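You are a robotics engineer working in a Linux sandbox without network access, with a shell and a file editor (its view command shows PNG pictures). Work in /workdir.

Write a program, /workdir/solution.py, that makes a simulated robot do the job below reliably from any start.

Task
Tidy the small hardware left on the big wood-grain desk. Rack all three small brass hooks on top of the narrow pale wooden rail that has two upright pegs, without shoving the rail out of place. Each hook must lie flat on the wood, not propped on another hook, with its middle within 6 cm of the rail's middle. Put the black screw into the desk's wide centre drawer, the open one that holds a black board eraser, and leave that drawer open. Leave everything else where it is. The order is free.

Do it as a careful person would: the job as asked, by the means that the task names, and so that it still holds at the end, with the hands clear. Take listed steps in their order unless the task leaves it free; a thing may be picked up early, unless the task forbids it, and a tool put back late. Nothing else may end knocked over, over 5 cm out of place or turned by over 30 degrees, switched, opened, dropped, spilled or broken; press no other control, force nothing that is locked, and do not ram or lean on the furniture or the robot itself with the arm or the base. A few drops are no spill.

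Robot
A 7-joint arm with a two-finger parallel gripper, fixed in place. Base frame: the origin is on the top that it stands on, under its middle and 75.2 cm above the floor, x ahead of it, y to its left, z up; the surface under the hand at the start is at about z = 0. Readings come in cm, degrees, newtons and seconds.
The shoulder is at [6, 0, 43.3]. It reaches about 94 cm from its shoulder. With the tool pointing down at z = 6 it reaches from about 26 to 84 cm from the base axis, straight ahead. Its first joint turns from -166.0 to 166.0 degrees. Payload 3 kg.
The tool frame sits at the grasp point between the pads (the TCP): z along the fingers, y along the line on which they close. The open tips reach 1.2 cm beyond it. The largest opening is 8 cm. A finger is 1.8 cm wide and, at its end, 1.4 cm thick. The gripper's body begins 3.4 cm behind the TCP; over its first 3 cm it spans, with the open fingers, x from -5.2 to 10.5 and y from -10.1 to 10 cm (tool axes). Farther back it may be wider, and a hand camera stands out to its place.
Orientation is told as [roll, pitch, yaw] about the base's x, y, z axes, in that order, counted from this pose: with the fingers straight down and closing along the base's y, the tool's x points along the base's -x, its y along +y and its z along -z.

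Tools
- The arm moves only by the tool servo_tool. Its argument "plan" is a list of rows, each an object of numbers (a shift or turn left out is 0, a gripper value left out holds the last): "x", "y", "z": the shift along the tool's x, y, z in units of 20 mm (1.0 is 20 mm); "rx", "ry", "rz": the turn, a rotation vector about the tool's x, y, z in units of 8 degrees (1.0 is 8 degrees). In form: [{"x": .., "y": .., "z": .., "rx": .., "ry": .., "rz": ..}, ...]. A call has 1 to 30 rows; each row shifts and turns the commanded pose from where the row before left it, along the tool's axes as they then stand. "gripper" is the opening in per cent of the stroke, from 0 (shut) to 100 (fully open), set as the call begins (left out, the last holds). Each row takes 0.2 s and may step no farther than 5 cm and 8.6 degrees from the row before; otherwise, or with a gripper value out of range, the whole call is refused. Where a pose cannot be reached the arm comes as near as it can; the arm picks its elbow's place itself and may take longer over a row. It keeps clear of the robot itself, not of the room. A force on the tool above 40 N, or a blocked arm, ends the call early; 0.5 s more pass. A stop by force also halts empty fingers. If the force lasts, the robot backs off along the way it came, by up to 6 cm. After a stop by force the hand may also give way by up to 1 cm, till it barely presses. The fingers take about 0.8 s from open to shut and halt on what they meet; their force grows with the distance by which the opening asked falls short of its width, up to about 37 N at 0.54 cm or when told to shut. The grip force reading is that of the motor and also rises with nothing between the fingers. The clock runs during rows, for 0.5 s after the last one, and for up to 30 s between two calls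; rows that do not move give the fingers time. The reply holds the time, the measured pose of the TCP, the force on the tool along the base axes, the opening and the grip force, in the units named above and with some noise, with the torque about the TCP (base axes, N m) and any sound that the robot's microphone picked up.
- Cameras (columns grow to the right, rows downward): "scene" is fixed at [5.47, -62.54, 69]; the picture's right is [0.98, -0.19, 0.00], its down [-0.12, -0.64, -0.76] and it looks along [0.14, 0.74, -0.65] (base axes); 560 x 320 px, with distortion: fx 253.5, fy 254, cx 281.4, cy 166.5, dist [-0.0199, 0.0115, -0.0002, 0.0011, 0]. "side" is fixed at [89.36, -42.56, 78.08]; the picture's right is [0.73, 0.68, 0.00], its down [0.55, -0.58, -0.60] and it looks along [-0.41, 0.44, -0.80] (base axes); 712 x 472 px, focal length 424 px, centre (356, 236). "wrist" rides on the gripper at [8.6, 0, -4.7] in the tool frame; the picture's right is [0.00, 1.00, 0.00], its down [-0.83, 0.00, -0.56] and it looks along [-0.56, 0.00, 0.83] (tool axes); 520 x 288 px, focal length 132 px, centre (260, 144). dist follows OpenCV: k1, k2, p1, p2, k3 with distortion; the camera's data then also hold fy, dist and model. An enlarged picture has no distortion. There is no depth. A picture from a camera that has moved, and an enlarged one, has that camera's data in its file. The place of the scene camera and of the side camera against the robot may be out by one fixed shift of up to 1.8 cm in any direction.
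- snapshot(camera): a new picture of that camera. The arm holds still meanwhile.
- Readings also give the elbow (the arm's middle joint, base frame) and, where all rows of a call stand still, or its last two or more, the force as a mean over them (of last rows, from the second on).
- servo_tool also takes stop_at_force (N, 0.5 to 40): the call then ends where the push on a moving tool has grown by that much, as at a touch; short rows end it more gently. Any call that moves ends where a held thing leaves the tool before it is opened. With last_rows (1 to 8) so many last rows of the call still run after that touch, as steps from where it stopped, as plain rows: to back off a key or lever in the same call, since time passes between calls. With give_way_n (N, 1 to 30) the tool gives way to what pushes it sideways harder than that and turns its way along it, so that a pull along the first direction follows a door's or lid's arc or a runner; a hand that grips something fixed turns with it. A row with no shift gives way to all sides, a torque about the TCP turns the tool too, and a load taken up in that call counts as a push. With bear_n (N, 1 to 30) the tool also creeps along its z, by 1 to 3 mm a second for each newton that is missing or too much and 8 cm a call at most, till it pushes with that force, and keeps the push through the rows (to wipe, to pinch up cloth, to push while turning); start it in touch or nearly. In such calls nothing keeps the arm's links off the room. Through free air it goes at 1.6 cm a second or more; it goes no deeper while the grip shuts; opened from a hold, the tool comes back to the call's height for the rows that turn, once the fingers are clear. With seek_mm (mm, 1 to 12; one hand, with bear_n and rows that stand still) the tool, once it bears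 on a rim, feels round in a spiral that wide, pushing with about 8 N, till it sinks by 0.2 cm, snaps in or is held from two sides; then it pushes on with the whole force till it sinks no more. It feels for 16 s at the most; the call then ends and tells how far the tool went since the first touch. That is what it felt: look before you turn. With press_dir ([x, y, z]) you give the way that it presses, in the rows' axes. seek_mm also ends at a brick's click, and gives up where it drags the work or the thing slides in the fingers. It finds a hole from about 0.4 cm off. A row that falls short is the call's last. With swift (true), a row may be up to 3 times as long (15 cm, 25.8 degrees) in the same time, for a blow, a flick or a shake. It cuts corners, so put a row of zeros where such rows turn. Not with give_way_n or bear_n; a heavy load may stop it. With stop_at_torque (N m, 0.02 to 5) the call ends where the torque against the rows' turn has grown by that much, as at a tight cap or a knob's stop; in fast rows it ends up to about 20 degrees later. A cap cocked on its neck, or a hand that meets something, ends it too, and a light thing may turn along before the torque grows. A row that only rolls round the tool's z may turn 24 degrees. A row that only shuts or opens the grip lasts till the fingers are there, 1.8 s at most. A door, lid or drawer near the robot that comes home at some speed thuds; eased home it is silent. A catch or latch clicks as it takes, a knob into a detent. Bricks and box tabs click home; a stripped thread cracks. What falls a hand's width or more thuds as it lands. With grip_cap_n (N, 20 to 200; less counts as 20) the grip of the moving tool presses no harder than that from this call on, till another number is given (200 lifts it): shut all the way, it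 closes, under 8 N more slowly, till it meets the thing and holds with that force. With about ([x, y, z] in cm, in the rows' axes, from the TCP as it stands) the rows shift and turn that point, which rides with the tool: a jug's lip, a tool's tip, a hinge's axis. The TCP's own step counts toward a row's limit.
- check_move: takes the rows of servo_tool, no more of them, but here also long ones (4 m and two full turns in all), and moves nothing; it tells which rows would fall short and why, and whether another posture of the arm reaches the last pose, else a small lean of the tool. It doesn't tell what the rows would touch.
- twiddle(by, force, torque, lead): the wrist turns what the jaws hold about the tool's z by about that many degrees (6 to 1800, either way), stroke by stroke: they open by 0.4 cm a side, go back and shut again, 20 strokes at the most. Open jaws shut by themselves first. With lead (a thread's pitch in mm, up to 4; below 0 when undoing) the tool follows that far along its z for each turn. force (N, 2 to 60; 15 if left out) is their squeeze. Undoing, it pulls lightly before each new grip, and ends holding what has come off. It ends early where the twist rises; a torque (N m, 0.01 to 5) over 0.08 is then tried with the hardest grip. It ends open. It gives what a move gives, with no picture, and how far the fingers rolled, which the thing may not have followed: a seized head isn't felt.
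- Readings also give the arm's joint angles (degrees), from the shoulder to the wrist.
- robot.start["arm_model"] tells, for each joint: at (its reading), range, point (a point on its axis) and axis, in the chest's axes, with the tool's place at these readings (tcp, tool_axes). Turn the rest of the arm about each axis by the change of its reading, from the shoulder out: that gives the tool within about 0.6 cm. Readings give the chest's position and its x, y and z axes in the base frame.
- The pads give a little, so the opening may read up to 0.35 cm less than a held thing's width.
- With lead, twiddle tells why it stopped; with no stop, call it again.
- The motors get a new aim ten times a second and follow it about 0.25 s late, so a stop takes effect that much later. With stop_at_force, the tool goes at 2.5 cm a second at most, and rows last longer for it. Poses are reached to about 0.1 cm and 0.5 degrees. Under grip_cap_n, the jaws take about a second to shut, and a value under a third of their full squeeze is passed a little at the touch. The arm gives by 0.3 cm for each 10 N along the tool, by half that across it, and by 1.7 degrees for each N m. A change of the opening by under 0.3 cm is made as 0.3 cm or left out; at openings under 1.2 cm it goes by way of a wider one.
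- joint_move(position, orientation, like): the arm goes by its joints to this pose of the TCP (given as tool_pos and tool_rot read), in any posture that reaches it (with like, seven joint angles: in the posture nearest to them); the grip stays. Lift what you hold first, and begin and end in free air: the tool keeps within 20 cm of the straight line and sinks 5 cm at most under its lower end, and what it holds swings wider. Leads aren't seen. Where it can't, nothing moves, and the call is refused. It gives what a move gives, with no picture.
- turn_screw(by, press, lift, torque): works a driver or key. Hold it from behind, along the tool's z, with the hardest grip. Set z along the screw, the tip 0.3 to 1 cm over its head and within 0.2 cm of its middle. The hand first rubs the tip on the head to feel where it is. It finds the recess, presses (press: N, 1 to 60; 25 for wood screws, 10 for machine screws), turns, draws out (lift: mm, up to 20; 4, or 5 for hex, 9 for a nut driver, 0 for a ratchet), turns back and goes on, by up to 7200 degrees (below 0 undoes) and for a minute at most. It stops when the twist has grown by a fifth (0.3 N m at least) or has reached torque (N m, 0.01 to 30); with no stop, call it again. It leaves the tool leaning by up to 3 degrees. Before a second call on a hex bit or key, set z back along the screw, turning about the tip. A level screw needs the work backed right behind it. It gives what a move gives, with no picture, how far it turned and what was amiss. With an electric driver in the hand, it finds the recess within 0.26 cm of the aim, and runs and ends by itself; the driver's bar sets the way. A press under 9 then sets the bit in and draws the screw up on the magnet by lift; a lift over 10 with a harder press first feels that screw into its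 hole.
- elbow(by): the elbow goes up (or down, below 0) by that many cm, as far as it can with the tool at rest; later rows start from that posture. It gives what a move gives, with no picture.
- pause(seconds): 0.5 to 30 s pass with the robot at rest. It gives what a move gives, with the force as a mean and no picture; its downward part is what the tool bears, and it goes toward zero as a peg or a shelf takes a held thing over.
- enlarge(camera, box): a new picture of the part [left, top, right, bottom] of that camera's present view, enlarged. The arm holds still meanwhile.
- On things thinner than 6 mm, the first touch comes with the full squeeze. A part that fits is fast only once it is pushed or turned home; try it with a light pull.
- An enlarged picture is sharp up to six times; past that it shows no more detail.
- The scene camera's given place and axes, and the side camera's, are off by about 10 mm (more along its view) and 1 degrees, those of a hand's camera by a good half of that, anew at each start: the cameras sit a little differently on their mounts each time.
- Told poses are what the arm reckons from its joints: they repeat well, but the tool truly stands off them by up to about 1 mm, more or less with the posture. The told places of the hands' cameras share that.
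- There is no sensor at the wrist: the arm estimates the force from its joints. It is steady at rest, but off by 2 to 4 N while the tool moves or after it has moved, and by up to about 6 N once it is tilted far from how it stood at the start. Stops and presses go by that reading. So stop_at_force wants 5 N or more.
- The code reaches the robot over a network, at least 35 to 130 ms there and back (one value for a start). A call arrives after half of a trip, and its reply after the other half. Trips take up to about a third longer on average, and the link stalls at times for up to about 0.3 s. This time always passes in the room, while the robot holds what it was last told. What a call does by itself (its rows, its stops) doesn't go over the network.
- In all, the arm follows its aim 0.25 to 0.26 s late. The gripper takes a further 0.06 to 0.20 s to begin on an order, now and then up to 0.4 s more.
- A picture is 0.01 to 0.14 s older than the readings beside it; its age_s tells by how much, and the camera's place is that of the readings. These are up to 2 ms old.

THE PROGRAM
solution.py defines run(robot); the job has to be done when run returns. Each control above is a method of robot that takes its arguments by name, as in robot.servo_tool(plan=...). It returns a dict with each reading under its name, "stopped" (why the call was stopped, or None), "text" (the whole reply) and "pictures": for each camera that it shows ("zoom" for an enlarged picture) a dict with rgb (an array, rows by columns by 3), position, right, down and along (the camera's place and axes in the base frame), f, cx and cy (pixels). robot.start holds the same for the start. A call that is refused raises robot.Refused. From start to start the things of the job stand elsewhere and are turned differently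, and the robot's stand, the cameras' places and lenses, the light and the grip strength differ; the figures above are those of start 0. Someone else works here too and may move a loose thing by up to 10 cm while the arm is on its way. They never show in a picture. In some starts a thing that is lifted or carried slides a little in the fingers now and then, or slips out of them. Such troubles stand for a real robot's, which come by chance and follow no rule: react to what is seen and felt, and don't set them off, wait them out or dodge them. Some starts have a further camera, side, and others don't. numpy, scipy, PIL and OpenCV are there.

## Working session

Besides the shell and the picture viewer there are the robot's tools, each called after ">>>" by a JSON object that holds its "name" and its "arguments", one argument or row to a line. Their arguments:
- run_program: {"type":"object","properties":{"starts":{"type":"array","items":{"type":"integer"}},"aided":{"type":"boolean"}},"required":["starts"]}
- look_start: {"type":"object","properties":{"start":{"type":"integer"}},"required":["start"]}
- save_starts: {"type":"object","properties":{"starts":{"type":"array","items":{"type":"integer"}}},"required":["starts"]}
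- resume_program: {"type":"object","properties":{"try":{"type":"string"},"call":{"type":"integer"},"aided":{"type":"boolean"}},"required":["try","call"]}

Start 0 reads:
clock: 0.0
tool_pos: [51.13, 14.75, 21.22]
tool_rot: [0.0, 0.0, 0.1]
wrist_force: [0.0, 0.0, 0.0]
moment: [0.0, 0.0, 0.0]
grip_width: 8.0
finger_force: 0.1
joint angles: [18.3, 11.2, -0.2, 142.4, 0.1, 26.3, 18.0]
elbow: [19.51, 4.5, 72.69]
chest position: [0.01, -0.01, 43.32]
chest axes: [[1.0, 0.0004, 0.0], [-0.0004, 1.0, 0.0], [0.0, 0.0, 1.0]]
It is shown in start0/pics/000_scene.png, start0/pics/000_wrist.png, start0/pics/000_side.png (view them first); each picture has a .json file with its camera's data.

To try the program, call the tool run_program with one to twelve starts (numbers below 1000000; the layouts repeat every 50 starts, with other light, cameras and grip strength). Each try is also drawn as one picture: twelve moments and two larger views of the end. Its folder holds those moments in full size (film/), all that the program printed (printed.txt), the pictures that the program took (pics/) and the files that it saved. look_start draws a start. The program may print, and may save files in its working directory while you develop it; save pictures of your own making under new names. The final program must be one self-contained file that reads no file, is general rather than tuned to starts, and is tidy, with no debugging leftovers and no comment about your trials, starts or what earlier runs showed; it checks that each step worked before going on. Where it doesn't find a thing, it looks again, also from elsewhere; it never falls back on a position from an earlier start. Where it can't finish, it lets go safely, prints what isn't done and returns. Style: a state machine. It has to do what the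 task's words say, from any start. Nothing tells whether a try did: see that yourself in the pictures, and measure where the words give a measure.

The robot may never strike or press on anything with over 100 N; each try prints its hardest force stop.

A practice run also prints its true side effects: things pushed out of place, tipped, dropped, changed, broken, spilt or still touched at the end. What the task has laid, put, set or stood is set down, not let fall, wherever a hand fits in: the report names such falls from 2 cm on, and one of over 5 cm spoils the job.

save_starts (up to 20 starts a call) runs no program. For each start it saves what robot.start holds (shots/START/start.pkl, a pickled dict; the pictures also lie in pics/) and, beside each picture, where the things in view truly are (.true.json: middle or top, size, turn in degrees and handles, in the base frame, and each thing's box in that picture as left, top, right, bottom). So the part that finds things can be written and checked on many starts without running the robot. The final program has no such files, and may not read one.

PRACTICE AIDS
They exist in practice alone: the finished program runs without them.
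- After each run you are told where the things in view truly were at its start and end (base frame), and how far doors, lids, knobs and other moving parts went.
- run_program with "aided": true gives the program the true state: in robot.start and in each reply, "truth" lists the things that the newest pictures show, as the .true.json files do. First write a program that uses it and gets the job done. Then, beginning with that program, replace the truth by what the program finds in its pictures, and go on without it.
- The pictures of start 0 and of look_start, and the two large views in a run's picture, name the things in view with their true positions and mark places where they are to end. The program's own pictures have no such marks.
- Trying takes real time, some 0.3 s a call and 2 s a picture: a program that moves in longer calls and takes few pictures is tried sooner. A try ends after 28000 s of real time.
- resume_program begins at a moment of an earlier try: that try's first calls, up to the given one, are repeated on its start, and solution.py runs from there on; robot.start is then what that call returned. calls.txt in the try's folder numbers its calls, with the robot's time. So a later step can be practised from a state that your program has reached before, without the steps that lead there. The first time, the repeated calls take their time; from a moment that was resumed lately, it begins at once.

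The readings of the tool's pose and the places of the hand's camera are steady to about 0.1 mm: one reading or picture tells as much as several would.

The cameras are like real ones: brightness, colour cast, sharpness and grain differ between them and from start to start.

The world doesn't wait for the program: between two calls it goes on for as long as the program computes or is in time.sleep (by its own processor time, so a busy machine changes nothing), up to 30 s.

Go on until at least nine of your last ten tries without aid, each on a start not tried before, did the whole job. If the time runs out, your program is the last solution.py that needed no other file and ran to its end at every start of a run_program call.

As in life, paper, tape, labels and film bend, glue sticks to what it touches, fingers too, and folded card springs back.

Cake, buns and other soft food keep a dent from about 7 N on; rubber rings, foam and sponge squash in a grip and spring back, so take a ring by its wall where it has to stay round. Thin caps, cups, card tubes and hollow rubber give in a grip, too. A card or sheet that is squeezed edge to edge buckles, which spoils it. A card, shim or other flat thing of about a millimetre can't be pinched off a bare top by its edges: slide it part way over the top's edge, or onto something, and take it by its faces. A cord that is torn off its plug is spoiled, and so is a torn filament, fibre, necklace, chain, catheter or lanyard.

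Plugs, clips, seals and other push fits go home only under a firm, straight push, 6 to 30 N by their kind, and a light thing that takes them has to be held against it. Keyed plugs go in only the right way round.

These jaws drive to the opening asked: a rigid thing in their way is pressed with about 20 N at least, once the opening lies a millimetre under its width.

```bash
cd /workdir; ls -laR . | head -50; cat start0/pics/*.json; nproc; free -g; python3 -c "import cv2, scipy, numpy, sys; print(cv2.__version__, scipy.__version__, numpy.__version__, sys.version)"; pip list 2>/dev/null
```

```text
.:
total 16
drwxr-xr-x  4 agent agent 4096 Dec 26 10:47 .
drwxr-xr-x 22 root  root  4096 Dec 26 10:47 ..
drwxr-xr-x  2 agent agent 4096 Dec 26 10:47 pics
drwxr-xr-x  3 agent agent 4096 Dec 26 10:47 start0

./pics:
total 8
drwxr-xr-x 2 agent agent 4096 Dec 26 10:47 .
drwxr-xr-x 4 agent agent 4096 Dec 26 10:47 ..

./start0:
total 12
drwxr-xr-x 3 agent agent 4096 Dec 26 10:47 .
drwxr-xr-x 4 agent agent 4096 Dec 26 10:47 ..
drwxr-xr-x 2 agent agent 4096 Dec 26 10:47 pics

./start0/pics:
total 1032
drwxr-xr-x 2 agent agent   4096 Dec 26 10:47 .
drwxr-xr-x 3 agent agent   4096 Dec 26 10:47 ..
-rw-r--r-- 1 agent agent    273 Jan  1  1970 000_scene.json
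-rw-r--r-- 1 agent agent 296516 Jan  1  1970 000_scene.png
-rw-r--r-- 1 agent agent    193 Jan  1  1970 000_side.json
-rw-r--r-- 1 agent agent 518687 Jan  1  1970 000_side.png
-rw-r--r-- 1 agent agent    191 Jan  1  1970 000_wrist.json
-rw-r--r-- 1 agent agent 216645 Jan  1  1970 000_wrist.png
{"position": [5.47, -62.54, 69.0], "right": [0.9819, -0.1896, 0.0], "down": [-0.1238, -0.6411, -0.7574], "along": [0.1436, 0.7437, -0.6529], "f": 253.5, "cx": 281.4, "cy": 166.5, "fy": 254.0, "dist": [-0.0199, 0.0115, -0.0002, 0.0011, 0], "model": "radial", "age_s": 0.117}{"position": [89.36, -42.56, 78.08], "right": [0.7299, 0.6835, 0.0], "down": [0.5469, -0.5841, -0.5998], "along": [-0.41, 0.4378, -0.8002], "f": 423.9, "cx": 356.0, "cy": 236.0, "age_s": 0.106}{"position": [42.57, 14.75, 25.82], "right": [-0.0029, 1.0, -0.0009], "down": [0.8271, 0.0028, 0.562], "along": [0.562, 0.0009, -0.8271], "f": 132.2, "cx": 260.0, "cy": 144.0, "age_s": 0.097}2
               total        used        free      shared  buff/cache   available
Mem:               3           0           3           0           0           3
Swap:              0           0           0
4.12.0 1.16.1 2.3.5 3.13.15 (main, Aug  5 2026, 12:25:43) [GCC 15.3.0]
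```

View /workdir/start0/pics/000_scene.png

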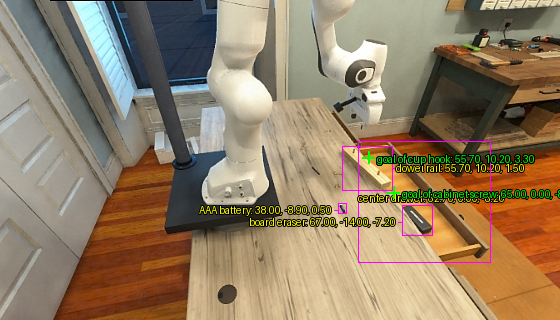

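View /workdir/start0/pics/000_wrist.png

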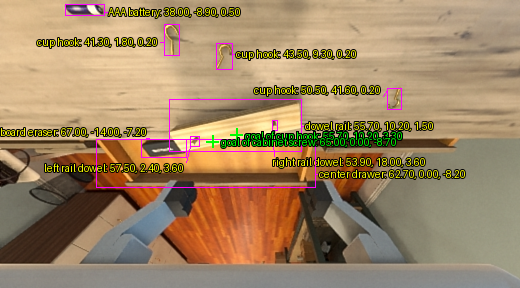

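View /workdir/start0/pics/000_side.png

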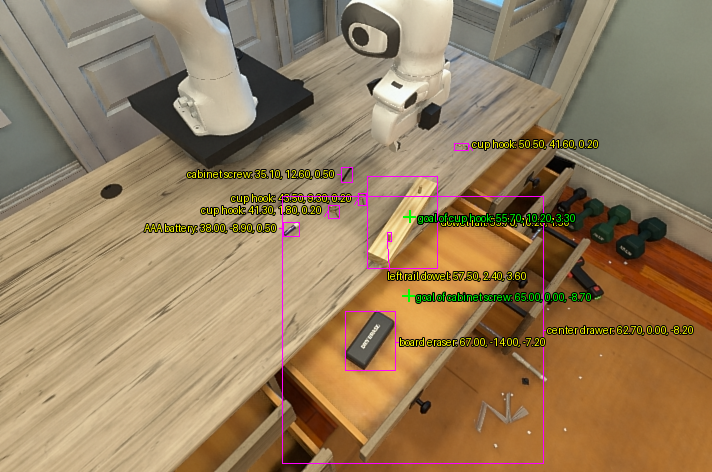

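>>> {"name": "save_starts", "arguments": {
  "starts": [0,1,2,3,4,5,6,7,8,9,10,11,12,13,14,15,16,17,18,19]
}}

```text
shots/0: start.pkl, pics/000_scene.true.json, pics/000_wrist.true.json, pics/000_side.true.json
shots/1: start.pkl, pics/000_scene.true.json, pics/000_wrist.true.json, pics/000_side.true.json
shots/2: start.pkl, pics/000_scene.true.json, pics/000_wrist.true.json, pics/000_side.true.json
shots/3: start.pkl, pics/000_scene.true.json, pics/000_wrist.true.json, pics/000_side.true.json
shots/4: start.pkl, pics/000_scene.true.json, pics/000_wrist.true.json, pics/000_side.true.json
shots/5: start.pkl, pics/000_scene.true.json, pics/000_wrist.true.json, pics/000_side.true.json
shots/6: start.pkl, pics/000_scene.true.json, pics/000_wrist.true.json, pics/000_side.true.json
shots/7: start.pkl, pics/000_scene.true.json, pics/000_wrist.true.json, pics/000_side.true.json
shots/8: start.pkl, pics/000_scene.true.json, pics/000_wrist.true.json, pics/000_side.true.json
shots/9: start.pkl, pics/000_scene.true.json, pics/000_wrist.true.json, pics/000_side.true.json
shots/10: start.pkl, pics/000_scene.true.json, pics/000_wrist.true.json, pics/000_side.true.json
shots/11: start.pkl, pics/000_scene.true.json, pics/000_wrist.true.json, pics/000_side.true.json
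shots/12: start.pkl, pics/000_scene.true.json, pics/000_wrist.true.json, pics/000_side.true.json
shots/13: start.pkl, pics/000_scene.true.json, pics/000_wrist.true.json, pics/000_side.true.json
shots/14: start.pkl, pics/000_scene.true.json, pics/000_wrist.true.json, pics/000_side.true.json
shots/15: start.pkl, pics/000_scene.true.json, pics/000_wrist.true.json, pics/000_side.true.json
shots/16: start.pkl, pics/000_scene.true.json, pics/000_wrist.true.json, pics/000_side.true.json
shots/17: start.pkl, pics/000_scene.true.json, pics/000_wrist.true.json, pics/000_side.true.json
shots/18: start.pkl, pics/000_scene.true.json, pics/000_wrist.true.json, pics/000_side.true.json
shots/19: start.pkl, pics/000_scene.true.json, pics/000_wrist.true.json, pics/000_side.true.json
```

```bash
cd /workdir; ls -R shots/0; for f in shots/0/pics/*.true.json; do echo $f; cat $f; echo; done; python3 -c "
import pickle
d=pickle.load(open('shots/0/start.pkl','rb'))
for k,v in d.items():
    if k=='pictures':
        for c,p in v.items():
            print(c,{kk:(vv.shape if hasattr(vv,'shape') else vv) for kk,vv in p.items()})
    else: print(k,repr(v))
"
```

```text
shots/0:
pics
start.pkl

shots/0/pics:
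000_scene.json
000_scene.png
000_scene.true.json
000_side.json
000_side.png
000_side.true.json
000_wrist.json
000_wrist.png
000_wrist.true.json
shots/0/pics/000_scene.true.json
{"time_s": 0.0, "things": [{"name": "cup hook", "centre": [41.3, 1.8, 0.2], "size": [4.1, 2.3, 0.6], "yaw": 161.0, "tilt": 0, "foot_top_z": [-0.1, 0.5]}, {"name": "dowel rail", "centre": [55.7, 10.2, 1.5], "size": [26.0, 5.0, 3.0], "yaw": 103.0, "tilt": 0, "foot_top_z": [0.0, 3.0], "box": [342, 146, 392, 190]}, {"name": "cup hook", "centre": [43.5, 9.3, 0.2], "size": [4.1, 2.3, 0.6], "yaw": 141.0, "tilt": 0, "foot_top_z": [-0.1, 0.5]}, {"name": "cup hook", "centre": [50.5, 41.6, 0.2], "size": [4.1, 2.3, 0.6], "yaw": 11.0, "tilt": 0, "foot_top_z": [-0.1, 0.5]}, {"name": "cabinet screw", "centre": [35.1, 12.6, 0.5], "size": [5.0, 1.1, 0.9], "yaw": -72.0, "tilt": 0, "foot_top_z": [0.0, 0.9]}, {"name": "center drawer", "top": [65.0, 0.0, -8.7], "size": [56.0, 26.0], "yaw": 90.0}, {"name": "right rail dowel", "centre": [53.9, 18.0, 3.6], "moves": "slides", "axis": [0.0, 0.0, -1.0], "now": 0.0, "shut_open": [0.0, 1.2]}, {"name": "left rail dowel", "centre": [57.5, 2.4, 3.6], "moves": "slides", "axis": [0.0, 0.0, -1.0], "now": 0.0, "shut_open": [0.0, 1.2]}, {"name": "AAA battery", "centre": [38.0, -8.9, 0.5], "size": [4.4, 1.1, 1.0], "yaw": 90.0, "tilt": 0, "foot_top_z": [0.0, 1.0], "box": [338, 203, 346, 213]}, {"name": "center drawer", "centre": [62.7, 0.0, -8.2], "handles": [[84.0, -17.3, -7.0], [84.0, 19.8, -7.0]], "moves": "slides", "axis": [1.0, 0.0, 0.0], "now": 24.0, "shut_open": [0.0, 30.0], "box": [358, 141, 490, 262]}, {"name": "board eraser", "centre": [67.0, -14.0, -7.2], "size": [12.2, 5.2, 3.0], "yaw": 98.0, "tilt": 0, "foot_top_z": [-8.7, -5.7], "box": [402, 205, 432, 235]}]}
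shots/0/pics/000_side.true.json
{"time_s": 0.0, "things": [{"name": "cup hook", "centre": [41.3, 1.8, 0.2], "size": [4.1, 2.3, 0.6], "yaw": 161.0, "tilt": 0, "foot_top_z": [-0.1, 0.5], "box": [328, 205, 339, 218]}, {"name": "dowel rail", "centre": [55.7, 10.2, 1.5], "size": [26.0, 5.0, 3.0], "yaw": 103.0, "tilt": 0, "foot_top_z": [0.0, 3.0], "box": [367, 176, 437, 268]}, {"name": "cup hook", "centre": [43.5, 9.3, 0.2], "size": [4.1, 2.3, 0.6], "yaw": 141.0, "tilt": 0, "foot_top_z": [-0.1, 0.5], "box": [358, 193, 366, 205]}, {"name": "cup hook", "centre": [50.5, 41.6, 0.2], "size": [4.1, 2.3, 0.6], "yaw": 11.0, "tilt": 0, "foot_top_z": [-0.1, 0.5], "box": [454, 143, 468, 150]}, {"name": "cabinet screw", "centre": [35.1, 12.6, 0.5], "size": [5.0, 1.1, 0.9], "yaw": -72.0, "tilt": 0, "foot_top_z": [0.0, 0.9], "box": [341, 167, 352, 182]}, {"name": "center drawer", "top": [65.0, 0.0, -8.7], "size": [56.0, 26.0], "yaw": 90.0}, {"name": "right rail dowel", "centre": [53.9, 18.0, 3.6], "moves": "slides", "axis": [0.0, 0.0, -1.0], "now": 0.0, "shut_open": [0.0, 1.2]}, {"name": "left rail dowel", "centre": [57.5, 2.4, 3.6], "moves": "slides", "axis": [0.0, 0.0, -1.0], "now": 0.0, "shut_open": [0.0, 1.2], "box": [387, 232, 391, 241]}, {"name": "AAA battery", "centre": [38.0, -8.9, 0.5], "size": [4.4, 1.1, 1.0], "yaw": 90.0, "tilt": 0, "foot_top_z": [0.0, 1.0], "box": [283, 222, 299, 236]}, {"name": "center drawer", "centre": [62.7, 0.0, -8.2], "handles": [[84.0, -17.3, -7.0], [84.0, 19.8, -7.0]], "moves": "slides", "axis": [1.0, 0.0, 0.0], "now": 24.0, "shut_open": [0.0, 30.0], "box": [282, 196, 543, 463]}, {"name": "board eraser", "centre": [67.0, -14.0, -7.2], "size": [12.2, 5.2, 3.0], "yaw": 98.0, "tilt": 0, "foot_top_z": [-8.7, -5.7], "box": [345, 311, 395, 370]}]}
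shots/0/pics/000_wrist.true.json
{"time_s": 0.0, "things": [{"name": "cup hook", "centre": [41.3, 1.8, 0.2], "size": [4.1, 2.3, 0.6], "yaw": 161.0, "tilt": 0, "foot_top_z": [-0.1, 0.5], "box": [164, 24, 179, 55]}, {"name": "dowel rail", "centre": [55.7, 10.2, 1.5], "size": [26.0, 5.0, 3.0], "yaw": 103.0, "tilt": 0, "foot_top_z": [0.0, 3.0], "box": [169, 99, 301, 151]}, {"name": "cup hook", "centre": [43.5, 9.3, 0.2], "size": [4.1, 2.3, 0.6], "yaw": 141.0, "tilt": 0, "foot_top_z": [-0.1, 0.5], "box": [216, 43, 232, 69]}, {"name": "cup hook", "centre": [50.5, 41.6, 0.2], "size": [4.1, 2.3, 0.6], "yaw": 11.0, "tilt": 0, "foot_top_z": [-0.1, 0.5], "box": [387, 88, 401, 109]}, {"name": "cabinet screw", "centre": [35.1, 12.6, 0.5], "size": [5.0, 1.1, 0.9], "yaw": -72.0, "tilt": 0, "foot_top_z": [0.0, 0.9]}, {"name": "center drawer", "top": [65.0, 0.0, -8.7], "size": [56.0, 26.0], "yaw": 90.0}, {"name": "right rail dowel", "centre": [53.9, 18.0, 3.6], "moves": "slides", "axis": [0.0, 0.0, -1.0], "now": 0.0, "shut_open": [0.0, 1.2], "box": [272, 120, 277, 130]}, {"name": "left rail dowel", "centre": [57.5, 2.4, 3.6], "moves": "slides", "axis": [0.0, 0.0, -1.0], "now": 0.0, "shut_open": [0.0, 1.2], "box": [190, 136, 199, 146]}, {"name": "AAA battery", "centre": [38.0, -8.9, 0.5], "size": [4.4, 1.1, 1.0], "yaw": 90.0, "tilt": 0, "foot_top_z": [0.0, 1.0], "box": [65, 4, 104, 15]}, {"name": "center drawer", "centre": [62.7, 0.0, -8.2], "handles": [[84.0, -17.3, -7.0], [84.0, 19.8, -7.0]], "moves": "slides", "axis": [1.0, 0.0, 0.0], "now": 24.0, "shut_open": [0.0, 30.0], "box": [96, 139, 315, 187]}, {"name": "board eraser", "centre": [67.0, -14.0, -7.2], "size": [12.2, 5.2, 3.0], "yaw": 98.0, "tilt": 0, "foot_top_z": [-8.7, -5.7], "box": [141, 139, 186, 157]}]}
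stopped None
text 'clock: 0.0\ntool_pos: [51.13, 14.75, 21.22]\ntool_rot: [0.0, 0.0, 0.1]\nwrist_force: [0.0, 0.0, 0.0]\nmoment: [0.0, 0.0, 0.0]\ngrip_width: 8.0\nfinger_force: 0.1\njoint angles: [18.3, 11.2, -0.2, 142.4, 0.1, 26.3, 18.0]\nelbow: [19.51, 4.5, 72.69]\nchest position: [0.01, -0.01, 43.32]\nchest axes: [[1.0, 0.0004, 0.0], [-0.0004, 1.0, 0.0], [0.0, 0.0, 1.0]]'
clock 0.0
tool_pos [51.13, 14.75, 21.22]
tool_rot [0.0, 0.0, 0.1]
wrist_force [0.0, 0.0, 0.0]
moment [0.0, 0.0, 0.0]
grip_width 8.0
finger_force 0.1
joint angles [18.3, 11.2, -0.2, 142.4, 0.1, 26.3, 18.0]
elbow [19.51, 4.5, 72.69]
chest position [0.01, -0.01, 43.32]
chest axes [[1.0, 0.0004, 0.0], [-0.0004, 1.0, 0.0], [0.0, 0.0, 1.0]]
scene {'position': (3,), 'right': (3,), 'down': (3,), 'along': (3,), 'f': 253.5, 'cx': 281.4, 'cy': 166.5, 'fy': 254.0, 'dist': (5,), 'model': 'radial', 'age_s': 0.117, 'rgb': (320, 560, 3)}
wrist {'position': (3,), 'right': (3,), 'down': (3,), 'along': (3,), 'f': 132.2, 'cx': 260.0, 'cy': 144.0, 'age_s': 0.097, 'rgb': (288, 520, 3)}
side {'position': (3,), 'right': (3,), 'down': (3,), 'along': (3,), 'f': 423.9, 'cx': 356.0, 'cy': 236.0, 'age_s': 0.106, 'rgb': (472, 712, 3)}
arm_model {'at': [18.27, 11.25, -0.18, 142.44, 0.06, 26.32, 17.99], 'range': [[-164.0, 164.0], [-99.0, 99.0], [-164.0, 164.0], [6.0, 174.0], [-164.0, 164.0], [-33.0, 179.0], [-209.0, 119.0]], 'point': [[6.0, 0.0, 0.0], [6.0, 0.0, 0.0], [11.85, 1.93, 31.0], [19.54, 4.44, 29.39], [42.76, 12.01, -1.37], [42.76, 12.01, -1.37], [51.13, 14.73, -12.07]], 'axis': [[0.0, 0.0, 1.0], [-0.3134, 0.9496, 0.0], [0.1852, 0.0611, 0.9808], [-0.3105, 0.9506, -0.0006], [0.4216, 0.1371, -0.8963], [-0.3096, 0.9509, -0.0002], [0.0, -0.0002, -1.0]], 'slides': [False, False, False, False, False, False, False], 'tcp': [51.13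, 14.73, -22.07], 'tool_axes': [[-1.0, -0.0009, 0.0], [-0.0009, 1.0, -0.0002], [0.0, -0.0002, -1.0]]}
```

>>> {"name": "save_starts", "arguments": {
  "starts": [20,21,22,23,24,25,26,27,28,29,30,31,32,33,34,35,36,37,38,39]
}}

```text
shots/20: start.pkl, pics/000_scene.true.json, pics/000_wrist.true.json, pics/000_side.true.json
shots/21: start.pkl, pics/000_scene.true.json, pics/000_wrist.true.json, pics/000_side.true.json
shots/22: start.pkl, pics/000_scene.true.json, pics/000_wrist.true.json, pics/000_side.true.json
shots/23: start.pkl, pics/000_scene.true.json, pics/000_wrist.true.json, pics/000_side.true.json
shots/24: start.pkl, pics/000_scene.true.json, pics/000_wrist.true.json, pics/000_side.true.json
shots/25: start.pkl, pics/000_scene.true.json, pics/000_wrist.true.json, pics/000_side.true.json
shots/26: start.pkl, pics/000_scene.true.json, pics/000_wrist.true.json, pics/000_side.true.json
shots/27: start.pkl, pics/000_scene.true.json, pics/000_wrist.true.json, pics/000_side.true.json
shots/28: start.pkl, pics/000_scene.true.json, pics/000_wrist.true.json, pics/000_side.true.json
shots/29: start.pkl, pics/000_scene.true.json, pics/000_wrist.true.json, pics/000_side.true.json
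shots/30: start.pkl, pics/000_scene.true.json, pics/000_wrist.true.json, pics/000_side.true.json
shots/31: start.pkl, pics/000_scene.true.json, pics/000_wrist.true.json, pics/000_side.true.json
shots/32: start.pkl, pics/000_scene.true.json, pics/000_wrist.true.json, pics/000_side.true.json
shots/33: start.pkl, pics/000_scene.true.json, pics/000_wrist.true.json, pics/000_side.true.json
shots/34: start.pkl, pics/000_scene.true.json, pics/000_wrist.true.json, pics/000_side.true.json
shots/35: start.pkl, pics/000_scene.true.json, pics/000_wrist.true.json, pics/000_side.true.json
shots/36: start.pkl, pics/000_scene.true.json, pics/000_wrist.true.json, pics/000_side.true.json
shots/37: start.pkl, pics/000_scene.true.json, pics/000_wrist.true.json, pics/000_side.true.json
shots/38: start.pkl, pics/000_scene.true.json, pics/000_wrist.true.json, pics/000_side.true.json
shots/39: start.pkl, pics/000_scene.true.json, pics/000_wrist.true.json, pics/000_side.true.json
```

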